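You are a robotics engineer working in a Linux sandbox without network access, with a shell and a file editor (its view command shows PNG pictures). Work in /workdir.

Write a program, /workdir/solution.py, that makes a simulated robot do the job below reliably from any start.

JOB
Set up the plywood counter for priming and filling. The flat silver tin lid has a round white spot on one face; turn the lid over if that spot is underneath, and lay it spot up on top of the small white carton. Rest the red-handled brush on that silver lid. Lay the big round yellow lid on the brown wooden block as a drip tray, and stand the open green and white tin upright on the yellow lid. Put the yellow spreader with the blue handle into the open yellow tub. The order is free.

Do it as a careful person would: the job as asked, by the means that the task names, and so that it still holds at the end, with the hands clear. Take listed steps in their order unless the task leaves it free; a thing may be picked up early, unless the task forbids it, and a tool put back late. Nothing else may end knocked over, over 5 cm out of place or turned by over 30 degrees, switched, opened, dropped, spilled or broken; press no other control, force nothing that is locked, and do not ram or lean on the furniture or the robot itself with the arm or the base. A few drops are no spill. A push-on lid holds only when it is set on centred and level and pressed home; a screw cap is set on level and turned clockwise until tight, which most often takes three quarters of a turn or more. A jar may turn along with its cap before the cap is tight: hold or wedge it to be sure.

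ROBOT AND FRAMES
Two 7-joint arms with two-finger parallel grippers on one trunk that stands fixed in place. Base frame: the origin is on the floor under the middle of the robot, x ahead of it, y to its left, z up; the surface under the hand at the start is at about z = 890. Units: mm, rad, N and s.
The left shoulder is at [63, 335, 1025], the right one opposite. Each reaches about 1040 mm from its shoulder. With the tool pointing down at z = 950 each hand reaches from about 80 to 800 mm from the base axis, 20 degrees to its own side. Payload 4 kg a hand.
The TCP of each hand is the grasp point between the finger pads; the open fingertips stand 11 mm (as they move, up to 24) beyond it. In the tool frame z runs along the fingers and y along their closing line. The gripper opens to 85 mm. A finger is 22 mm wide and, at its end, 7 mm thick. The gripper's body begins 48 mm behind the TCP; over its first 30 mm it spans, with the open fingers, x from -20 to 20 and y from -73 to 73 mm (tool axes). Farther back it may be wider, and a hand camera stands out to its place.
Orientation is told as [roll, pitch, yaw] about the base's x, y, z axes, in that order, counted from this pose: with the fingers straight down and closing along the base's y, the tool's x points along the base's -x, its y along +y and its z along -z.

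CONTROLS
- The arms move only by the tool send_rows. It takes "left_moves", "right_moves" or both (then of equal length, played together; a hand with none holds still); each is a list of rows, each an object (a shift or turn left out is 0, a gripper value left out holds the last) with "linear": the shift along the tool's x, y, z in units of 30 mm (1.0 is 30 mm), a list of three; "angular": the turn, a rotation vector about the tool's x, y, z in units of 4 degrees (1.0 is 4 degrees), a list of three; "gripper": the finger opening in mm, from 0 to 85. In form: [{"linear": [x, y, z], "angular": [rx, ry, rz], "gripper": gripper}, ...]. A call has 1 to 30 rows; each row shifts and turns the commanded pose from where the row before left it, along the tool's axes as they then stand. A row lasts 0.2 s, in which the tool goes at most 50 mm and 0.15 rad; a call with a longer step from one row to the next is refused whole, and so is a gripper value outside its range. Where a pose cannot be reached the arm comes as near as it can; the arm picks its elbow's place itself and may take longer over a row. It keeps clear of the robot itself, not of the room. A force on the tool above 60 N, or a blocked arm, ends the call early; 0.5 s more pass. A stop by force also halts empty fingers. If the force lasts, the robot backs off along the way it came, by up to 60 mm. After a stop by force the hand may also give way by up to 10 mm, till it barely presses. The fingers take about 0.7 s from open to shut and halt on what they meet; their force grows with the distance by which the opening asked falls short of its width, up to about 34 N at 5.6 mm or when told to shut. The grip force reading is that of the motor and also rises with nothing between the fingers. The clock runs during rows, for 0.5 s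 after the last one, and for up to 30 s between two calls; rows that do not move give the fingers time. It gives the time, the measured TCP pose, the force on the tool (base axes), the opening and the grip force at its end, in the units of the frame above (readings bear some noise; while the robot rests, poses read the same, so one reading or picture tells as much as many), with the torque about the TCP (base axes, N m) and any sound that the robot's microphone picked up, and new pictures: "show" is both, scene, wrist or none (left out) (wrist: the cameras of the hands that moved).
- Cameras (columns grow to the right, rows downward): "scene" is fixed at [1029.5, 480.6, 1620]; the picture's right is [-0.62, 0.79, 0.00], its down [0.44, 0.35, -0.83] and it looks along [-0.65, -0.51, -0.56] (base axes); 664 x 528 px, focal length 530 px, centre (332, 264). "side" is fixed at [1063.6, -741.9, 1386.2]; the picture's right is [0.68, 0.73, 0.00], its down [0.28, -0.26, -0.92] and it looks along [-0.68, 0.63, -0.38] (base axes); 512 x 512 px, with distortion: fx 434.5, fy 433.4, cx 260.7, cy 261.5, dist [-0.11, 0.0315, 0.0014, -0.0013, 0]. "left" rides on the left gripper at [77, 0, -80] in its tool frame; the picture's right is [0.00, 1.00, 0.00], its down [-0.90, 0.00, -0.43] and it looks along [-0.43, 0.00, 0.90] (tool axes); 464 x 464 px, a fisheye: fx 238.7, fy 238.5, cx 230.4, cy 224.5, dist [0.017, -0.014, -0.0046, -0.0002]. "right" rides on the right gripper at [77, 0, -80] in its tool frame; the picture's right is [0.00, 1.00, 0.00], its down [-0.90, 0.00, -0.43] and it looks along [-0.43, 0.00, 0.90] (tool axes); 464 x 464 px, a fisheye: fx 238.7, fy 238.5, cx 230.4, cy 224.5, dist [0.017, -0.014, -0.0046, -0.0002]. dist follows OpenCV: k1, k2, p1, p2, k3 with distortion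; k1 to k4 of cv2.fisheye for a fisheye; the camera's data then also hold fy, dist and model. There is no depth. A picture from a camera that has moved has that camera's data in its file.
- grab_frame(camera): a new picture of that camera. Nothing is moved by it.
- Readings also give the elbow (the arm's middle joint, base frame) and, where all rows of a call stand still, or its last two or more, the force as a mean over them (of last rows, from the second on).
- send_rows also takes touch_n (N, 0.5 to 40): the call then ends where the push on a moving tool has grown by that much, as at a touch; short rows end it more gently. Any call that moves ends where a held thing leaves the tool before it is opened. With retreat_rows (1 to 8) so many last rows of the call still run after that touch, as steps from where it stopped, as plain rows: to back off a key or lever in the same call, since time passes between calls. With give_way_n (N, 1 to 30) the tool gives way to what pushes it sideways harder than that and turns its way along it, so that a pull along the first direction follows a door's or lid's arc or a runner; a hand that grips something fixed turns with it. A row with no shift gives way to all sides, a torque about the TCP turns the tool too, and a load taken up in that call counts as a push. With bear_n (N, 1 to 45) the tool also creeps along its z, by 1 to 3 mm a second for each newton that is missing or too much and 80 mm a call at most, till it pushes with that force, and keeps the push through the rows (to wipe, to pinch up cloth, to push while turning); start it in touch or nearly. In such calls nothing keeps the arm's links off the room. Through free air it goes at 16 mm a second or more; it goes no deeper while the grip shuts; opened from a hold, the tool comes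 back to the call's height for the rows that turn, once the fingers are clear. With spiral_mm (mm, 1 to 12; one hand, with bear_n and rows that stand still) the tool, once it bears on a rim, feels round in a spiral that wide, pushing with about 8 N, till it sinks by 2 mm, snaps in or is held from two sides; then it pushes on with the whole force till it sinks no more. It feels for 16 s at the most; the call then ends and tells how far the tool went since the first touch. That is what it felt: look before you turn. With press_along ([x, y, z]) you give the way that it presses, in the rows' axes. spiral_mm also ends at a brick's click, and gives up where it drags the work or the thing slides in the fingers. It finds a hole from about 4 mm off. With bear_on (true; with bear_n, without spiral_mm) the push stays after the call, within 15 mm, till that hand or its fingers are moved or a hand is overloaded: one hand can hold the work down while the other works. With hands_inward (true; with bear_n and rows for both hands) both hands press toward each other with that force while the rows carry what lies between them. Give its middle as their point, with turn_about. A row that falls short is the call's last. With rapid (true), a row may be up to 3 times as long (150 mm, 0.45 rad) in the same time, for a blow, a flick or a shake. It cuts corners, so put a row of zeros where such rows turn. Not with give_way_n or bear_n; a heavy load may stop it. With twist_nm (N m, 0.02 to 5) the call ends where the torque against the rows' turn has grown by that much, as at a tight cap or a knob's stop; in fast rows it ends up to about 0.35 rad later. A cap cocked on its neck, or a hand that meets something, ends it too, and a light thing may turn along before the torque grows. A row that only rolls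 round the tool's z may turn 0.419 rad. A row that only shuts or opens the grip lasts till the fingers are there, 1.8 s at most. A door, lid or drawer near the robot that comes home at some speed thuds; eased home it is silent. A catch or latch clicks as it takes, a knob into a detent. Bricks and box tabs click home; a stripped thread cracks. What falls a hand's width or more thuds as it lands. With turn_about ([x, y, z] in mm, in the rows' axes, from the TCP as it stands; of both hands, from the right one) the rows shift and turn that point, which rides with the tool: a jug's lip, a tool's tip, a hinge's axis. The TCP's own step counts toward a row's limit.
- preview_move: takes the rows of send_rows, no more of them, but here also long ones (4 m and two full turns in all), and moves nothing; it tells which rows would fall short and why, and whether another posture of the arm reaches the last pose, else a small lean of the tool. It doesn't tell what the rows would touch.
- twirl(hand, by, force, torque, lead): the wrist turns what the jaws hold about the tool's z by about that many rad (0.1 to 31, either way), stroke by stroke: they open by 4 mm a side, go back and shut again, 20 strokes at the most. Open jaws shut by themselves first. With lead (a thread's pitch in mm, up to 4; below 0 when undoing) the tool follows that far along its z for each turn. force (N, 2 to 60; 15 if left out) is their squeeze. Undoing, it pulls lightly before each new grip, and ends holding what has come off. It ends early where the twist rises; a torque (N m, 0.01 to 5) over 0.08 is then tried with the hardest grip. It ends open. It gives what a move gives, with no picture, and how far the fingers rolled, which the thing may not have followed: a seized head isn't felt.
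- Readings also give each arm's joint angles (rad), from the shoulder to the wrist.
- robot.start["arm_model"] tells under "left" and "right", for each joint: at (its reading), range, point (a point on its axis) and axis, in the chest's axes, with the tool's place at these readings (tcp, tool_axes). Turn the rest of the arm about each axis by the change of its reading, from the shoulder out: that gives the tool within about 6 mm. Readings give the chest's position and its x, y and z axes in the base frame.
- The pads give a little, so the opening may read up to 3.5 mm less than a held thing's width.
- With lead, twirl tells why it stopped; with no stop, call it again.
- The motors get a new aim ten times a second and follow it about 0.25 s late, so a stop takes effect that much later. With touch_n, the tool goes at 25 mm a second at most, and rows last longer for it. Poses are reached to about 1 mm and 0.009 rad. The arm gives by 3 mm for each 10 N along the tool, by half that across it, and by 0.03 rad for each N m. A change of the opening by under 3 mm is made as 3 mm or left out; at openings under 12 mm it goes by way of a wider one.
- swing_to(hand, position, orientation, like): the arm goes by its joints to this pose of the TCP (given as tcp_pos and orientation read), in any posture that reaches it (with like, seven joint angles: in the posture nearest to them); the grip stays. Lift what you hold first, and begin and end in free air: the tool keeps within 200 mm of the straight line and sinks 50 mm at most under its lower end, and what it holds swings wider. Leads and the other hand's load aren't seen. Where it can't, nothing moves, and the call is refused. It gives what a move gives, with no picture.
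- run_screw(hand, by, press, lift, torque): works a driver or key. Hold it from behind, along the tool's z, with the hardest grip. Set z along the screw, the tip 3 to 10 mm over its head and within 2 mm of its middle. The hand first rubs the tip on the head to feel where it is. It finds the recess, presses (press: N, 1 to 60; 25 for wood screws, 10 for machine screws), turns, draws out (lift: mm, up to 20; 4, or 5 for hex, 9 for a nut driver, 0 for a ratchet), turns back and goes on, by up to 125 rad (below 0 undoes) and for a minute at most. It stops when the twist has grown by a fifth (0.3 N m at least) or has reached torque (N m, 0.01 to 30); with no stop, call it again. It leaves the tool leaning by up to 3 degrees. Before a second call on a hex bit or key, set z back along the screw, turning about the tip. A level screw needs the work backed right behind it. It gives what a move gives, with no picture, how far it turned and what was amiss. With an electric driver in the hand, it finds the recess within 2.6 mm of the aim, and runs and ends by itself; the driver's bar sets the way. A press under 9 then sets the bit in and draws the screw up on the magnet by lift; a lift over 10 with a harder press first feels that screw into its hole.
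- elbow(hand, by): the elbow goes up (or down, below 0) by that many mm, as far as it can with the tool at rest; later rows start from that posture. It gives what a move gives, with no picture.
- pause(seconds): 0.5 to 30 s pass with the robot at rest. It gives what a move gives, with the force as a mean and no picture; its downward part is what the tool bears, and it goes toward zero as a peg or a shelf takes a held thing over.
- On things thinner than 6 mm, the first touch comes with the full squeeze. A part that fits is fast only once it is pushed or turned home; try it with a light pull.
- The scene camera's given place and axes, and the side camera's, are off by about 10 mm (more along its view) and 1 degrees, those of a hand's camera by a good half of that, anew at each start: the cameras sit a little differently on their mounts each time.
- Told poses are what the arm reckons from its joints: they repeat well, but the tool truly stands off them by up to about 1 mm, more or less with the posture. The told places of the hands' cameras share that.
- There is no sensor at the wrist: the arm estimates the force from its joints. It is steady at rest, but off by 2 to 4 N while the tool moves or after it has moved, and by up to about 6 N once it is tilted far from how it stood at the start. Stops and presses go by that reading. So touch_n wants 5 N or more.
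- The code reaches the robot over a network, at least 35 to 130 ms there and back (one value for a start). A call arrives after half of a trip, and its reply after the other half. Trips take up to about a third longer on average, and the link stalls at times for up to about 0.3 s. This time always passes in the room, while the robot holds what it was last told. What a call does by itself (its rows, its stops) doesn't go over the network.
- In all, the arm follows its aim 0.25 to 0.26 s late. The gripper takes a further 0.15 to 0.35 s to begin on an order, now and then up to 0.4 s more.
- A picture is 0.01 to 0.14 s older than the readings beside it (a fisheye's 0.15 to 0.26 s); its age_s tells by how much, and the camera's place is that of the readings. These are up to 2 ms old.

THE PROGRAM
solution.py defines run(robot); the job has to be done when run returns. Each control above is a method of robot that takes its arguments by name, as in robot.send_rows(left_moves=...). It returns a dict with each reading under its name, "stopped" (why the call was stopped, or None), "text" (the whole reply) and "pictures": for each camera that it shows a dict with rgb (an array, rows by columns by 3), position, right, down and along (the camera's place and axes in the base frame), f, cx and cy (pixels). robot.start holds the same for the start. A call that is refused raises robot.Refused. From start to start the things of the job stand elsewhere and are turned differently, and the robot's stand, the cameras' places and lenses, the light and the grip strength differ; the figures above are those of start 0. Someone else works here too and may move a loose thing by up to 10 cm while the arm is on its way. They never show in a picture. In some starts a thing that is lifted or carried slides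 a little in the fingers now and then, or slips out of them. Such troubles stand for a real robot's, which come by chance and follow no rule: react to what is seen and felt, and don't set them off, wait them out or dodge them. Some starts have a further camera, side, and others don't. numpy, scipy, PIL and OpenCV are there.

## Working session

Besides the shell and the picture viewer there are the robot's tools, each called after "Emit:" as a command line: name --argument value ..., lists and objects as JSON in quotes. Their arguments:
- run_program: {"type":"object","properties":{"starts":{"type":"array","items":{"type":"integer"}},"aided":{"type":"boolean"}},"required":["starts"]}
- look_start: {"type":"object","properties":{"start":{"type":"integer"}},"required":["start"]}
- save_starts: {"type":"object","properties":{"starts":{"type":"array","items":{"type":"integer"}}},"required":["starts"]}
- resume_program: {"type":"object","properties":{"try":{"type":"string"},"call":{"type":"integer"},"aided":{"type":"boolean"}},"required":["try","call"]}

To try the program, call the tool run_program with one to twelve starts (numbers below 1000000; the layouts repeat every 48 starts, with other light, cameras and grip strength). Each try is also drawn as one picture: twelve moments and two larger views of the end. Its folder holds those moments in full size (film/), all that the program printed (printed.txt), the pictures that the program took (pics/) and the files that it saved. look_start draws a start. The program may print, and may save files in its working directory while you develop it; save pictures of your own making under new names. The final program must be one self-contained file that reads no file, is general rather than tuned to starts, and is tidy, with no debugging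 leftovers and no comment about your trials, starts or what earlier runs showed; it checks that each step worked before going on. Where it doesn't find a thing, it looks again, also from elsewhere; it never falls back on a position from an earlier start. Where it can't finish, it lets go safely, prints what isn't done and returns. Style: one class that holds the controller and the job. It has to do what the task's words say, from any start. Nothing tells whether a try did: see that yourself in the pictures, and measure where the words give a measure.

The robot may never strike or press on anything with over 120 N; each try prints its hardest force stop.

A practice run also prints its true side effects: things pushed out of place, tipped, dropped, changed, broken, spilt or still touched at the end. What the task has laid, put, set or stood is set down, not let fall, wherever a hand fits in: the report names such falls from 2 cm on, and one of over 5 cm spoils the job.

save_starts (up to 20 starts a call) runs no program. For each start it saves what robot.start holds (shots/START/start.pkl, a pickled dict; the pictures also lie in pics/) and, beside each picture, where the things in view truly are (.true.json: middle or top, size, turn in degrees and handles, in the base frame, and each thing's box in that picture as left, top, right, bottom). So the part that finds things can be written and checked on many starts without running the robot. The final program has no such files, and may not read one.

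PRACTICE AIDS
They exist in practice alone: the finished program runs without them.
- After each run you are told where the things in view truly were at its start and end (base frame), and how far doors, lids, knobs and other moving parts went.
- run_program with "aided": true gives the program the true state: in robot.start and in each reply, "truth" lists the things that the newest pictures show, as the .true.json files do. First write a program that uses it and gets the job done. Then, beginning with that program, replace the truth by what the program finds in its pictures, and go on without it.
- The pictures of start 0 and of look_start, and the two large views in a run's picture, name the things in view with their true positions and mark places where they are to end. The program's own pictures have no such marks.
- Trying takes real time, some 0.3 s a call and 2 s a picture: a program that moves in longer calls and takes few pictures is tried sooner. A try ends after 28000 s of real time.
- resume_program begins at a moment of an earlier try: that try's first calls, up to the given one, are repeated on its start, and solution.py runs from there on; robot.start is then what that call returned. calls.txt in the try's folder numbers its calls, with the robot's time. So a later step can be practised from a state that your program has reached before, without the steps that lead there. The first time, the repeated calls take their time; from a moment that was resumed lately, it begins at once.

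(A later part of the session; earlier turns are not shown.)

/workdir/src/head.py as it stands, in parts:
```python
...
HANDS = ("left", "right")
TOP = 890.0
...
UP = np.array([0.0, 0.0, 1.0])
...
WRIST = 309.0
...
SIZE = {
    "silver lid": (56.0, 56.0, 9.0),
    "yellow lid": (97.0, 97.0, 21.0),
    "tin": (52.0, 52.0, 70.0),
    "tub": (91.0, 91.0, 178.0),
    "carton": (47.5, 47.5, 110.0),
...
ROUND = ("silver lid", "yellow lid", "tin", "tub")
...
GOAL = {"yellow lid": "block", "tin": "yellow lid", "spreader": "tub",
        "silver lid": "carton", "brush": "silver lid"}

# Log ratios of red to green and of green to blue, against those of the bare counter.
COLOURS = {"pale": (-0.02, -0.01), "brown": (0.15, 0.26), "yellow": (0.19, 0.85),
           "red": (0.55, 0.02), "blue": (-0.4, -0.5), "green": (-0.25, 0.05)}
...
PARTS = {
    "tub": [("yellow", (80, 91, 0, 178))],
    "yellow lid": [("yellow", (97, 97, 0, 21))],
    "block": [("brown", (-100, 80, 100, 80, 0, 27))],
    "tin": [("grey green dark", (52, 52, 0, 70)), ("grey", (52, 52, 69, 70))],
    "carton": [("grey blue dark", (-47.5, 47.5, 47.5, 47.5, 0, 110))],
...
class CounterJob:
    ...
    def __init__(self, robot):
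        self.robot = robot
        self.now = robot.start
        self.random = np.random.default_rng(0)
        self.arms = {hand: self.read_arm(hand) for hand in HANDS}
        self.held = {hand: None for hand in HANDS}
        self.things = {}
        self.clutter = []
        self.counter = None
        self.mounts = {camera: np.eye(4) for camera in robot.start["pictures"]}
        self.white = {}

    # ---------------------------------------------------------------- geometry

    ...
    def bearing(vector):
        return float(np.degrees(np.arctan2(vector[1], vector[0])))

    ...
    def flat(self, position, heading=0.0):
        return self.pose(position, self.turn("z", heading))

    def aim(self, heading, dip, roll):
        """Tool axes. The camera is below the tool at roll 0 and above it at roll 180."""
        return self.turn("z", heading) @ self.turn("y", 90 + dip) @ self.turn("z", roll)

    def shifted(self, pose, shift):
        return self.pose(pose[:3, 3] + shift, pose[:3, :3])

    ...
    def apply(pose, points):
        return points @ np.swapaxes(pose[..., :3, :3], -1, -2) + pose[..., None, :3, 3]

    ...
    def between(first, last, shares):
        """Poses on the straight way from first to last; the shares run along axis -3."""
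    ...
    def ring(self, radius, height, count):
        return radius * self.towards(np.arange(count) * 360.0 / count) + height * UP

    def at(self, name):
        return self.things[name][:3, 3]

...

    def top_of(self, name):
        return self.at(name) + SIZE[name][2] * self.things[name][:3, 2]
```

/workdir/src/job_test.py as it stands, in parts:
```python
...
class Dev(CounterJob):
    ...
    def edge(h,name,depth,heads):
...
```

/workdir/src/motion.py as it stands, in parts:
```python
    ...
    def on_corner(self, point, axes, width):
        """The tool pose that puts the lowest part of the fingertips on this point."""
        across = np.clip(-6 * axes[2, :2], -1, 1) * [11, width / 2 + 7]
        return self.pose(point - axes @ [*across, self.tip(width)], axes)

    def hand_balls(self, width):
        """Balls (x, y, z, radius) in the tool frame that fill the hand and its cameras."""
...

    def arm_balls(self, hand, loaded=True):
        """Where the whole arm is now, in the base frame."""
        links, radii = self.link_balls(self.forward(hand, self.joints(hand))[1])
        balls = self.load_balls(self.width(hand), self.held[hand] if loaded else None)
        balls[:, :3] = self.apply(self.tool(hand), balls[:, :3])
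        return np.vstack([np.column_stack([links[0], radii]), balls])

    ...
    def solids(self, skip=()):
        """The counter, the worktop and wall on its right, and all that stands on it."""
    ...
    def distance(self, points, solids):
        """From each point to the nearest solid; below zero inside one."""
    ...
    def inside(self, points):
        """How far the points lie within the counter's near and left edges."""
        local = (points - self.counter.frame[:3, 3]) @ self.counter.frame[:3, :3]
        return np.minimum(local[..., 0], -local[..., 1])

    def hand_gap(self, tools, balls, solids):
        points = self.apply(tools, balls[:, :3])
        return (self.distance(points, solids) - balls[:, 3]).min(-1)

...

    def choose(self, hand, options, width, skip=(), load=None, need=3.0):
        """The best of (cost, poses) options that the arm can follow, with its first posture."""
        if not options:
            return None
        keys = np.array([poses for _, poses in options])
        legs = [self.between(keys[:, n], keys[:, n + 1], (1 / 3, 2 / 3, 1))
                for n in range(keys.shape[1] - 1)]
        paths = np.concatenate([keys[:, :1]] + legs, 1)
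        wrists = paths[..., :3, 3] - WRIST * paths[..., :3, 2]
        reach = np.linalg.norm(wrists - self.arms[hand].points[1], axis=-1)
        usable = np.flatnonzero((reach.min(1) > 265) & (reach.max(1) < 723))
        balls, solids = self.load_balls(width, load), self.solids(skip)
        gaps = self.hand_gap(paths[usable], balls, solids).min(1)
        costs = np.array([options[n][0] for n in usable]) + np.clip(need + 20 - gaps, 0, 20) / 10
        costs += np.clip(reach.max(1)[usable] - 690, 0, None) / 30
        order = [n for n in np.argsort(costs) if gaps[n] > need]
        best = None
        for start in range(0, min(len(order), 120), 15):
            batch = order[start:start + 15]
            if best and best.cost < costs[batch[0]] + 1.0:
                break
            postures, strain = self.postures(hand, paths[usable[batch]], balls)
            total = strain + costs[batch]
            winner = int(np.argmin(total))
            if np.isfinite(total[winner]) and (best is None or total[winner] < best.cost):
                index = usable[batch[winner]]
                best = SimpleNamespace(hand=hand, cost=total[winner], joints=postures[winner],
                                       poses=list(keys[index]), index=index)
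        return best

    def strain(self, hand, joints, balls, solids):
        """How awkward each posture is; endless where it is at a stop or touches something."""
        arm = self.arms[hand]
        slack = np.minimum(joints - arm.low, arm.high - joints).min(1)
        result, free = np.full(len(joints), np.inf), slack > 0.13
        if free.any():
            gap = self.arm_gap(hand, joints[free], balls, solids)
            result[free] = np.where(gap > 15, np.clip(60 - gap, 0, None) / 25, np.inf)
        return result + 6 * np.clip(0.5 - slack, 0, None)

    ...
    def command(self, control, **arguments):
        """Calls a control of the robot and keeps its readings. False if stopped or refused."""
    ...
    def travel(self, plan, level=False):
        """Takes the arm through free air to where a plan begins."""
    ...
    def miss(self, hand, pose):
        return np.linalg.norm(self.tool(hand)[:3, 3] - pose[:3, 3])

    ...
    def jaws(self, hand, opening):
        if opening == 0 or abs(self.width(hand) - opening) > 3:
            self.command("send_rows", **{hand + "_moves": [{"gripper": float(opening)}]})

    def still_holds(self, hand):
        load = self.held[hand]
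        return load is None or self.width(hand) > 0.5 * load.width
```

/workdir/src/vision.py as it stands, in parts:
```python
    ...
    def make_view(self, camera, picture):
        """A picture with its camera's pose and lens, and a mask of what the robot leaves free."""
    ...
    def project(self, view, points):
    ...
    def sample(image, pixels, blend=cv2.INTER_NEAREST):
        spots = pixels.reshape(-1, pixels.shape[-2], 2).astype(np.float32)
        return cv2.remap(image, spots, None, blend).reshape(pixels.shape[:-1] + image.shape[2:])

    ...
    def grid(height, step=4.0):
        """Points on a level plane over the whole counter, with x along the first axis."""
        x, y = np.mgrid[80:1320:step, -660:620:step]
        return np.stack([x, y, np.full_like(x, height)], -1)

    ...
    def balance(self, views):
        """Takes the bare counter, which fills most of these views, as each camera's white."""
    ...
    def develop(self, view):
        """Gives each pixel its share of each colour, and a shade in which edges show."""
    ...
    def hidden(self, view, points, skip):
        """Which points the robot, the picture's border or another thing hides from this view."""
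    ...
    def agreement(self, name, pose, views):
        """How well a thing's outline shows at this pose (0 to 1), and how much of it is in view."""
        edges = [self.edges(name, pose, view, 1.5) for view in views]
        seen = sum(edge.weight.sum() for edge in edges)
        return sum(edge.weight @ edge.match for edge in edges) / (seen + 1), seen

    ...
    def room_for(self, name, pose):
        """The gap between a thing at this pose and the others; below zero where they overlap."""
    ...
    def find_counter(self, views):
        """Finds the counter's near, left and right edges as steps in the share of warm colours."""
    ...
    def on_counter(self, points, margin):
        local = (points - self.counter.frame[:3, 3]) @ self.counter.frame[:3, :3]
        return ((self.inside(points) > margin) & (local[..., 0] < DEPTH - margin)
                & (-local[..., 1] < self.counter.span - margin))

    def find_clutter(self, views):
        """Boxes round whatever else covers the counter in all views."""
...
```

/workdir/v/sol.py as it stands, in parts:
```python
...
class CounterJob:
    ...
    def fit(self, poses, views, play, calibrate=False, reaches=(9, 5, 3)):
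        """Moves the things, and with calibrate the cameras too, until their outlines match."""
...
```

```bash
cd /workdir; python - <<'E'
s=open('src/motion.py').read()
a=s.index("    def choose(self"); b=s.index("    def strain(self")
s=s[:a]+'''    def choose(self, hand, options, width, touch=()):
        """Of options (cost, poses, note), the best that the arm can follow, with its first
        posture. Only the fingers may come into the things that touch names."""
        if not options:
            return None
        keys = np.array([option[1] for option in options])
        legs = [self.between(keys[:, n], keys[:, n + 1], (1 / 3, 2 / 3, 1))
                for n in range(keys.shape[1] - 1)]
        paths = np.concatenate([keys[:, :1]] + legs, 1)
        wrists = paths[..., :3, 3] - WRIST * paths[..., :3, 2]
        reach = np.linalg.norm(wrists - self.arms[hand].points[1], axis=-1)
        usable = np.flatnonzero((reach.min(1) > 265) & (reach.max(1) < 723))
        balls = self.hand_balls(width)
        body = balls[:, 3] > 10
        gaps = np.minimum(self.hand_gap(paths[usable], balls[body], self.solids()),
                          self.hand_gap(paths[usable], balls[~body], self.solids(touch))).min(1)
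        costs = np.array([options[n][0] for n in usable]) + np.clip(23 - gaps, 0, None) / 10
        costs += np.clip(reach.max(1)[usable] - 690, 0, None) / 30
        order = [n for n in np.argsort(costs) if gaps[n] > 3 and np.isfinite(costs[n])]
        best = None
        for start in range(0, min(len(order), 300), 15):
            batch = order[start:start + 15]
            if best and best.cost < costs[batch[0]] + 1.5:
                break
            postures, strain = self.postures(hand, paths[usable[batch]], balls)
            total = strain + costs[batch]
            winner = int(np.argmin(total))
            if np.isfinite(total[winner]) and (best is None or total[winner] < best.cost):
                _, poses, note = options[usable[batch[winner]]]
                best = SimpleNamespace(hand=hand, cost=total[winner], joints=postures[winner],
                                       poses=poses, width=width, note=note)
        return best

'''+s[b:]
s=s.replace("def arm_balls(self, hand, loaded=True):","def arm_balls(self, hand, loaded=True):")
open('src/motion.py','w').write(s)

s=open('src/head.py').read()
s=s.replace('''
# Log ratios''','''# Where along its length a tool is gripped, and how wide each thing is in the jaws.
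GRIP_AT = {"spreader": -62.0, "brush": -5.0}
WIDTH = {"silver lid": 9.0, "yellow lid": 21.0, "tin": 6.0, "brush": 21.0, "spreader": 24.0}
OPENED = 26.0
BITE = 22.0
# Places of the left hand (mirrored for the right) from which it looks: position, heading,
# dip and roll. It waits at the last of them.
LOOKOUTS = [((350, 170, 1260), 0, 90, 0), ((480, 200, 1240), -90, 72, 180),
            ((620, 230, 1240), 0, 68, 180), ((330, 400, 1240), -50, 60, 180)]
# How far a fit may move a thing: three shifts and three turns.
LEVEL = (30, 30, 0.5, 0.1, 0.1, 20)
LOOSE = (30, 30, 20, 15, 15, 20)

# Log ratios''')
s=s.replace('''        self.white = {}
''','''        self.white = {}
        self.views = []
''')
s=s.replace('''    def top_of(self, name):
        return self.at(name) + SIZE[name][2] * self.things[name][:3, 2]
''','''    def top_of(self, name):
        return self.at(name) + SIZE[name][2] * self.things[name][:3, 2]

    def tilt(self, name):
        return np.degrees(np.arccos(min(1, abs(self.things[name][2, 2]))))

    def rests_on(self, name, base, within):
        """Whether a thing lies on the top of another, within this distance of its middle."""
        if name not in self.things or base not in self.things:
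            return False
        offset = self.at(name) - self.top_of(base)
        return np.hypot(*offset[:2]) < within and abs(offset[2]) < 14
''')
open('src/head.py','w').write(s)
E
cat > src/watch.py <<'E'

    # ---------------------------------------------------------------- watching

    def snap(self, cameras):
        """New views from these cameras, taken at rest."""
        self.command("pause", seconds=0.5)
        return [self.make_view(camera, self.robot.grab_frame(camera=camera)["pictures"][camera])
                for camera in cameras]

    def candidates(self, name, views):
        """Poses at which a thing may lie: on the counter, on its goal, or a lid aslant."""
        guesses = self.guesses(name, views, TOP)
        base = GOAL.get(name)
        if base in self.things and base != "tub":
            top = self.top_of(base)
            guesses += [pose for pose in self.guesses(name, views, top[2])
                        if np.linalg.norm(pose[:3, 3] - top) < SIZE[base][0]][:2]
        poses = [(0.0, self.fit({name: pose}, views, LEVEL)[name]) for pose in guesses]
        if name == "silver lid":
            for pose in guesses[:2] + self.guesses(name, views, TOP + 25, 2):
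                for heading in range(0, 360, 60):
                    aslant = self.pose((*pose[:2, 3], TOP + 20), self.aim(heading, -70, 0))
                    poses.append((-0.055, self.fit({name: aslant}, views, LOOSE, reaches=(9, 7, 5, 3))[name]))
        return [(bonus, pose) for bonus, pose in poses
                if self.room_for(name, pose) > -12 and self.on_counter(pose[:3, 3], 0)]

    def locate(self, name, views, search=False):
        """Updates a thing's pose from the views. False if they show that it has gone."""
        rated = []
        if name in self.things:
            pose = self.fit({name: self.things[name]}, views, LOOSE if self.tilt(name) > 5 else LEVEL)[name]
            score, seen = self.agreement(name, pose, views)
            if seen < 12:
                score, pose = 0.45, self.things[name]
            if score >= 0.45 and not search:
                self.things[name] = pose
                return True
            rated.append((score + 0.06, pose))
        for bonus, pose in self.candidates(name, views):
            score, seen = self.agreement(name, pose, views)
            rated.append((bonus + score * (seen + 1) / (seen + 8), pose))
        score, pose = max(rated, key=lambda pair: pair[0], default=(0, None))
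        if score > 0.33:
            self.things[name] = pose
        return score > 0.33

    def locate_load(self, hand, views):
        """Follows how far the held thing has slid and turned between the pads."""
        load, tool = self.held[hand], self.tool(hand)
        pose = self.fit({load.name: tool @ load.hold}, views, (15, 15, 10, 6, 6, 6))[load.name]
        if self.agreement(load.name, pose, views)[0] > 0.4:
            hold = np.linalg.inv(tool) @ pose
            twist = Rotation.from_matrix(hold[:3, :3] @ load.hold[:3, :3].T).as_rotvec(True)[1]
            load.hold = self.pose((hold[0, 3], load.hold[1, 3], hold[2, 3]),
                                  self.turn("y", twist) @ load.hold[:3, :3])
        self.things[load.name] = tool @ load.hold

    def look(self):
        """Updates all things from one picture of each camera. Returns those that have gone."""
        self.views = [self.develop(view) for view in self.snap(self.mounts)]
        carried = [load.name for load in self.held.values() if load]
        for hand in HANDS:
            if self.held[hand]:
                self.locate_load(hand, self.views)
        return [name for name in list(self.things)
                if name not in carried and not self.locate(name, self.views)]

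    def lookout(self, hand, place, shift=(0, 0, 0)):
        position, heading, dip, roll = place
        side = 1 if hand == "left" else -1
        return self.pose(np.add(position, shift) * (1, side, 1), self.aim(side * heading, dip, roll))

    def visit(self, hand, pose):
        plan = self.choose(hand, [(0, [pose], None)], self.width(hand))
        return plan is not None and self.travel(plan)

    def parked(self, hand):
        return self.miss(hand, self.lookout(hand, LOOKOUTS[-1])) < 30

    def park(self, hand):
        return self.parked(hand) or self.visit(hand, self.lookout(hand, LOOKOUTS[-1]))

    def survey(self, shift=(0, 0, 0)):
        """Looks over the counter from several places and finds all things anew."""
        views = []
        for hand in sorted(HANDS, key=self.parked):
            for place in LOOKOUTS:
                self.visit(hand, self.lookout(hand, place, shift))
                views += self.snap([hand])
            self.park(hand)
        views += self.snap([camera for camera in self.mounts if camera not in HANDS])
        first = self.counter is None
        if first:
            self.balance(views)
        self.views = [self.develop(view) for view in views]
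        if first:
            self.find_counter(views)
        for name in sorted(SIZE, key=lambda name: (self.things.get(name, self.flat(TOP * UP))[2, 3] > TOP + 5, list(PARTS).index(name))):
            if not self.locate(name, views, search=True):
                self.things.pop(name, None)
            if first and self.things and name in ("block", "carton"):
                self.things = self.fit(self.things, views, LEVEL, True, (16, 12, 8, 5, 3))
                self.find_counter(views)
        self.find_clutter(views)
        if "silver lid" in self.things and self.distance(self.at("silver lid"), self.clutter) < 25:
            del self.things["silver lid"]
            self.find_clutter(views)

    def spot_shows(self):
        """Whether the middle of the silver lid's upper face is whiter than the rest of it."""
        height = SIZE["silver lid"][2]
        points = self.apply(self.things["silver lid"], np.vstack(
            [self.ring(radius, height, 12) for radius in (9, 30, 40)]))
        contrasts = []
        for view in self.views:
            seen = ~self.hidden(view, points, ["silver lid"])
            shade = self.sample(view.shades, self.project(view, points), cv2.INTER_LINEAR)[:, 0]
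            if seen[:12].sum() > 6 and seen[12:].sum() > 8:
                contrasts.append(np.median(shade[:12][seen[:12]]) / np.median(shade[12:][seen[12:]]))
        return bool(contrasts) and np.median(contrasts) > 1.1
E
cat > src/job.py <<'E'

    # ------------------------------------------------------- plans for the job

    def grips(self, name):
        """The ways to hold a thing: a cost and the tool's pose in the thing's frame."""
        radius, _, height = SIZE[name]
        width = WIDTH[name]
        if name in LIDS:
            position = (BITE - radius - self.tip(width), 0, height / 2 + 1)
            return [(0, self.pose(position, self.aim(0, 0, roll))) for roll in (90, 270)]
        result = []
        for dip in (35, 45, 60, 75, 90, 105, 120, 135, 145):
            for roll in (0, 180):
                axes = self.aim(0, dip, roll)
                if name == "tin":
                    lean = abs(axes[0, 2])
                    position = np.array([0, radius - 2.5 - 2 * lean, height - 9]) - 4 * axes[:, 2]
                    result.append((((dip - 90) / 35) ** 2, self.pose(position, axes)))
                else:
                    result.append((((dip - 90) / 55) ** 2,
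                                   self.on_corner(np.array([GRIP_AT[name], 0, 1.5]), axes, width)))
        return result

    def pick_paths(self, name, pose, grip):
        """Costs and paths that end with this grip on a thing at this pose, and lift it."""
        for turn in range(0, 360, 10 if name in LIDS else 20) if name in ROUND else (0, -15, 15, -30, 30):
            pivot = self.flat((GRIP_AT.get(name, 0), 0, 0))
            tool = pose @ pivot @ self.flat((0, 0, 0), turn) @ np.linalg.inv(pivot) @ grip
            if name not in LIDS:
                above = self.shifted(tool, 60 * UP)
                yield 0 if name in ROUND else (turn / 17) ** 2, [above, tool, above]
            elif self.inside(tool[:3, 3]) < -20:
                yield 0, [self.shifted(tool, -45 * tool[:3, 2]), tool, self.shifted(tool, 30 * UP)]

    def plan_pick(self, hand, name, places):
        """The best grip at one of the (cost, pose) places, counting the way on from there."""
        grips = self.grips(name)
        options = [(cost + toll + extra, path, SimpleNamespace(kind=kind, place=place))
                   for kind, (cost, grip) in enumerate(grips) for toll, place in places
                   for extra, path in self.pick_paths(name, place, grip)]
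        touch = [name] if name in LIDS else [name, "counter"]
        onward = {}
        while True:
            plan = self.choose(hand, [(cost + onward.get(note.kind, 0), path, note)
                                      for cost, path, note in options], WIDTH[name] + OPENED, touch)
            if plan is None:
                return None
            plan.hold = np.linalg.inv(grips[plan.note.kind][1])
            if name == "silver lid" and not self.spot_up:
                plan.hold = plan.hold @ self.pose(SIZE[name][2] * UP, self.turn("x", 180))
            if plan.note.kind in onward:
                return plan
            ending = self.plan_place(hand, name, plan.hold)
            onward[plan.note.kind] = max(ending.cost - 2, 0) if ending else np.inf
            if onward[plan.note.kind] < 0.7:
                return plan

    def goal_poses(self, name):
        """Costs and poses at which a thing is where the job wants it."""
        length, _, height = SIZE[name]
        base = GOAL[name]
        for heading in range(0, 360, 15):
            frame = self.flat(self.at(base), heading)
            if name == "spreader":
                for slope, end in ((55, 68), (55, 52), (45, 68), (45, 55), (65, 60)):
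                    axes = self.turn("y", slope)
                    tip = np.array([2 * length * axes[0, 0] - end, 0, 7])
                    yield ((68 - end) / 20 + abs(slope - 55) / 20,
                           frame @ self.pose(tip - axes @ (length, 0, height / 2), axes))
            else:
                middle = 8 if name == "brush" else 0
                for back in (0, 12, 24) if name == "tin" else (0,):
                    yield back / 8, frame @ self.flat((-middle - back, 0, SIZE[base][2]))

    def free_poses(self, name):
        """Costs and poses at which a thing can lie free on the counter within easy reach."""
        points = self.grid(TOP, 40.0).reshape(-1, 3)
        points = points[self.on_counter(points, SIZE[name][0] + 20)]
        gaps = self.distance(points + 5 * UP, self.solids([name, "counter"])) - SIZE[name][0]
        costs = np.linalg.norm(points[:, :2] - (500, 0), axis=1) / 200 + np.clip(60 - gaps, 0, None) / 20
        for index in np.argsort(costs)[:6]:
            for heading in range(0, 360, 30) if gaps[index] > 0 else ():
                yield costs[index], self.flat(points[index], heading)

    def lid_paths(self, name, target, hold):
        """The far rim is set down first; the near one then slides off the sloping finger."""
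        radius, opening = SIZE[name][0], WIDTH[name] + OPENED
        grip = np.linalg.inv(hold)
        frame = self.flat(target[:3, 3], self.bearing(target[:3, :3] @ grip[:3, 2]))
        level = np.linalg.inv(frame) @ target @ grip
        least = np.degrees(np.arcsin((OPENED / 2 + 8) / (2 * radius - BITE)))
        for slope in (least, least + 7, least + 14):
            down = (frame @ self.pose((radius, 0, 2), self.turn("y", slope))
                    @ self.flat((-radius, 0, 0)) @ level)
            axes = self.turn("y", max(28, slope + 10)) @ level[:3, :3]
            under, out = (frame @ self.on_corner(np.array([bite - radius, 0, 2.5]), axes, opening)
                          for bite in (BITE - 5, -25))
            yield ((slope - least) / 7,
                   [self.shifted(down, 45 * UP), down, under, out, self.shifted(out, 70 * UP)])

    def plan_place(self, hand, name, hold, aside=False):
        """The best way to set a thing down at its goal or, failing that, on the counter."""
        options = []
        for cost, target in self.free_poses(name) if aside else self.goal_poses(name):
            if name in LIDS:
                paths = self.lid_paths(name, target, hold)
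            else:
                down = target @ np.linalg.inv(hold)
                above = self.shifted(down, UP * (200 if name == "spreader" and not aside else 55))
                paths = [(0, [above, down, above])]
            options += [(cost + extra + 10 * aside, path, SimpleNamespace(place=target, aside=aside))
                        for extra, path in paths]
        touch = [name, "counter" if aside else GOAL[name]]
        if name == "spreader" and not aside:
            touch = [name]
        plan = self.choose(hand, options, WIDTH[name] + OPENED, touch)
        return plan if plan or aside else self.plan_place(hand, name, hold, True)

    def slide_routes(self, name):
        """Places that a lid can be slid to: cost, place, end of the first leg, at an edge."""
        radius, inset = SIZE[name][0], 0.4 * SIZE[name][0]
        cells = self.grid(TOP + 4)
        gaps = self.distance(cells, self.solids([name, "counter"])) - radius
        tolls = (1 + np.clip(15 - gaps, 0, None) ** 2 / 15).astype(np.float32)
        steps = np.arange(0, 800, 35.0)
        local = np.array([(inset + x, -inset - y, 0) for x in steps for y in steps])
        nodes = self.apply(self.counter.frame, local)
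        keep = self.distance(nodes + 4 * UP, self.solids([name, "counter"])) > radius + 3
        at_edge = np.append(False, (np.abs(local[keep, :2]).min(1) < inset + 1)
                            & (np.abs(local[keep, :2]).max(1) > radius))
        nodes = np.vstack([self.at(name), nodes[keep]])[:, :2]
        lengths = np.linalg.norm(nodes[:, None] - nodes, axis=2)
        first, last = np.nonzero((lengths > 0) & (lengths < 330))
        costs = np.zeros_like(lengths)
        for share in np.linspace(0.02, 0.98, 25):
            index = (nodes[first] + share * (nodes[last] - nodes[first]) - cells[0, 0, :2]) / 4
            costs[first, last] += ndimage.map_coordinates(tolls, index.T, order=1, mode="nearest") / 25
        costs[first, last] = costs[first, last] * lengths[first, last] / 300 + 0.7
        totals, before = dijkstra(costs, indices=0, return_predecessors=True)
        for node in np.flatnonzero(totals < 25)[1:]:
            leg = node
            while before[leg] != 0:
                leg = before[leg]
            yield totals[node], self.flat((*nodes[node], TOP)), np.append(nodes[leg], TOP), at_edge[node]

    def plan_slide(self, hand, name, end):
        """The best way to press on a lid with shut fingers and slide it to the end point."""
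        start, end = self.top_of(name), end + SIZE[name][2] * UP
        options = []
        for dip in (90, 70, 55, 40):
            for heading in range(0, 360, 20):
                axes = self.aim(heading, dip, 180)
                path = [self.on_corner(point + 5 * UP, axes, 0) for point in np.linspace(start, end, 4)]
                options.append((((90 - dip) / 35) ** 2,
                                [self.shifted(path[0], 55 * UP), *path, self.shifted(path[-1], 55 * UP)],
                                SimpleNamespace(place=self.flat(end - SIZE[name][2] * UP))))
        return self.choose(hand, options, 0, [name])

    # ------------------------------------------------------------ doing the job

    def either_hand(self, planner):
        """The better of the two hands' plans. A hand that is at work keeps it if it can."""
        for hand in HANDS:
            if not self.parked(hand):
                plan = planner(hand)
                if plan and plan.cost < 5:
                    return plan
                self.park(hand)
        plans = [plan for plan in map(planner, HANDS) if plan]
        return min(plans, key=lambda plan: plan.cost, default=None)

    def approach(self, plan, subject):
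        """Goes to where a plan begins and looks. True if the plan, shifted along with its
        subject, still fits what is there."""
        hand, load = plan.hand, self.held[plan.hand]
        if not load:
            self.jaws(hand, plan.width)
        if not self.travel(plan, level=bool(load) and load.name == "tin"):
            return False
        before, hold = dict(self.things), load and load.hold
        if subject in self.look() or not self.still_holds(hand):
            return False
        return True
E
```

```text
(no output)
```

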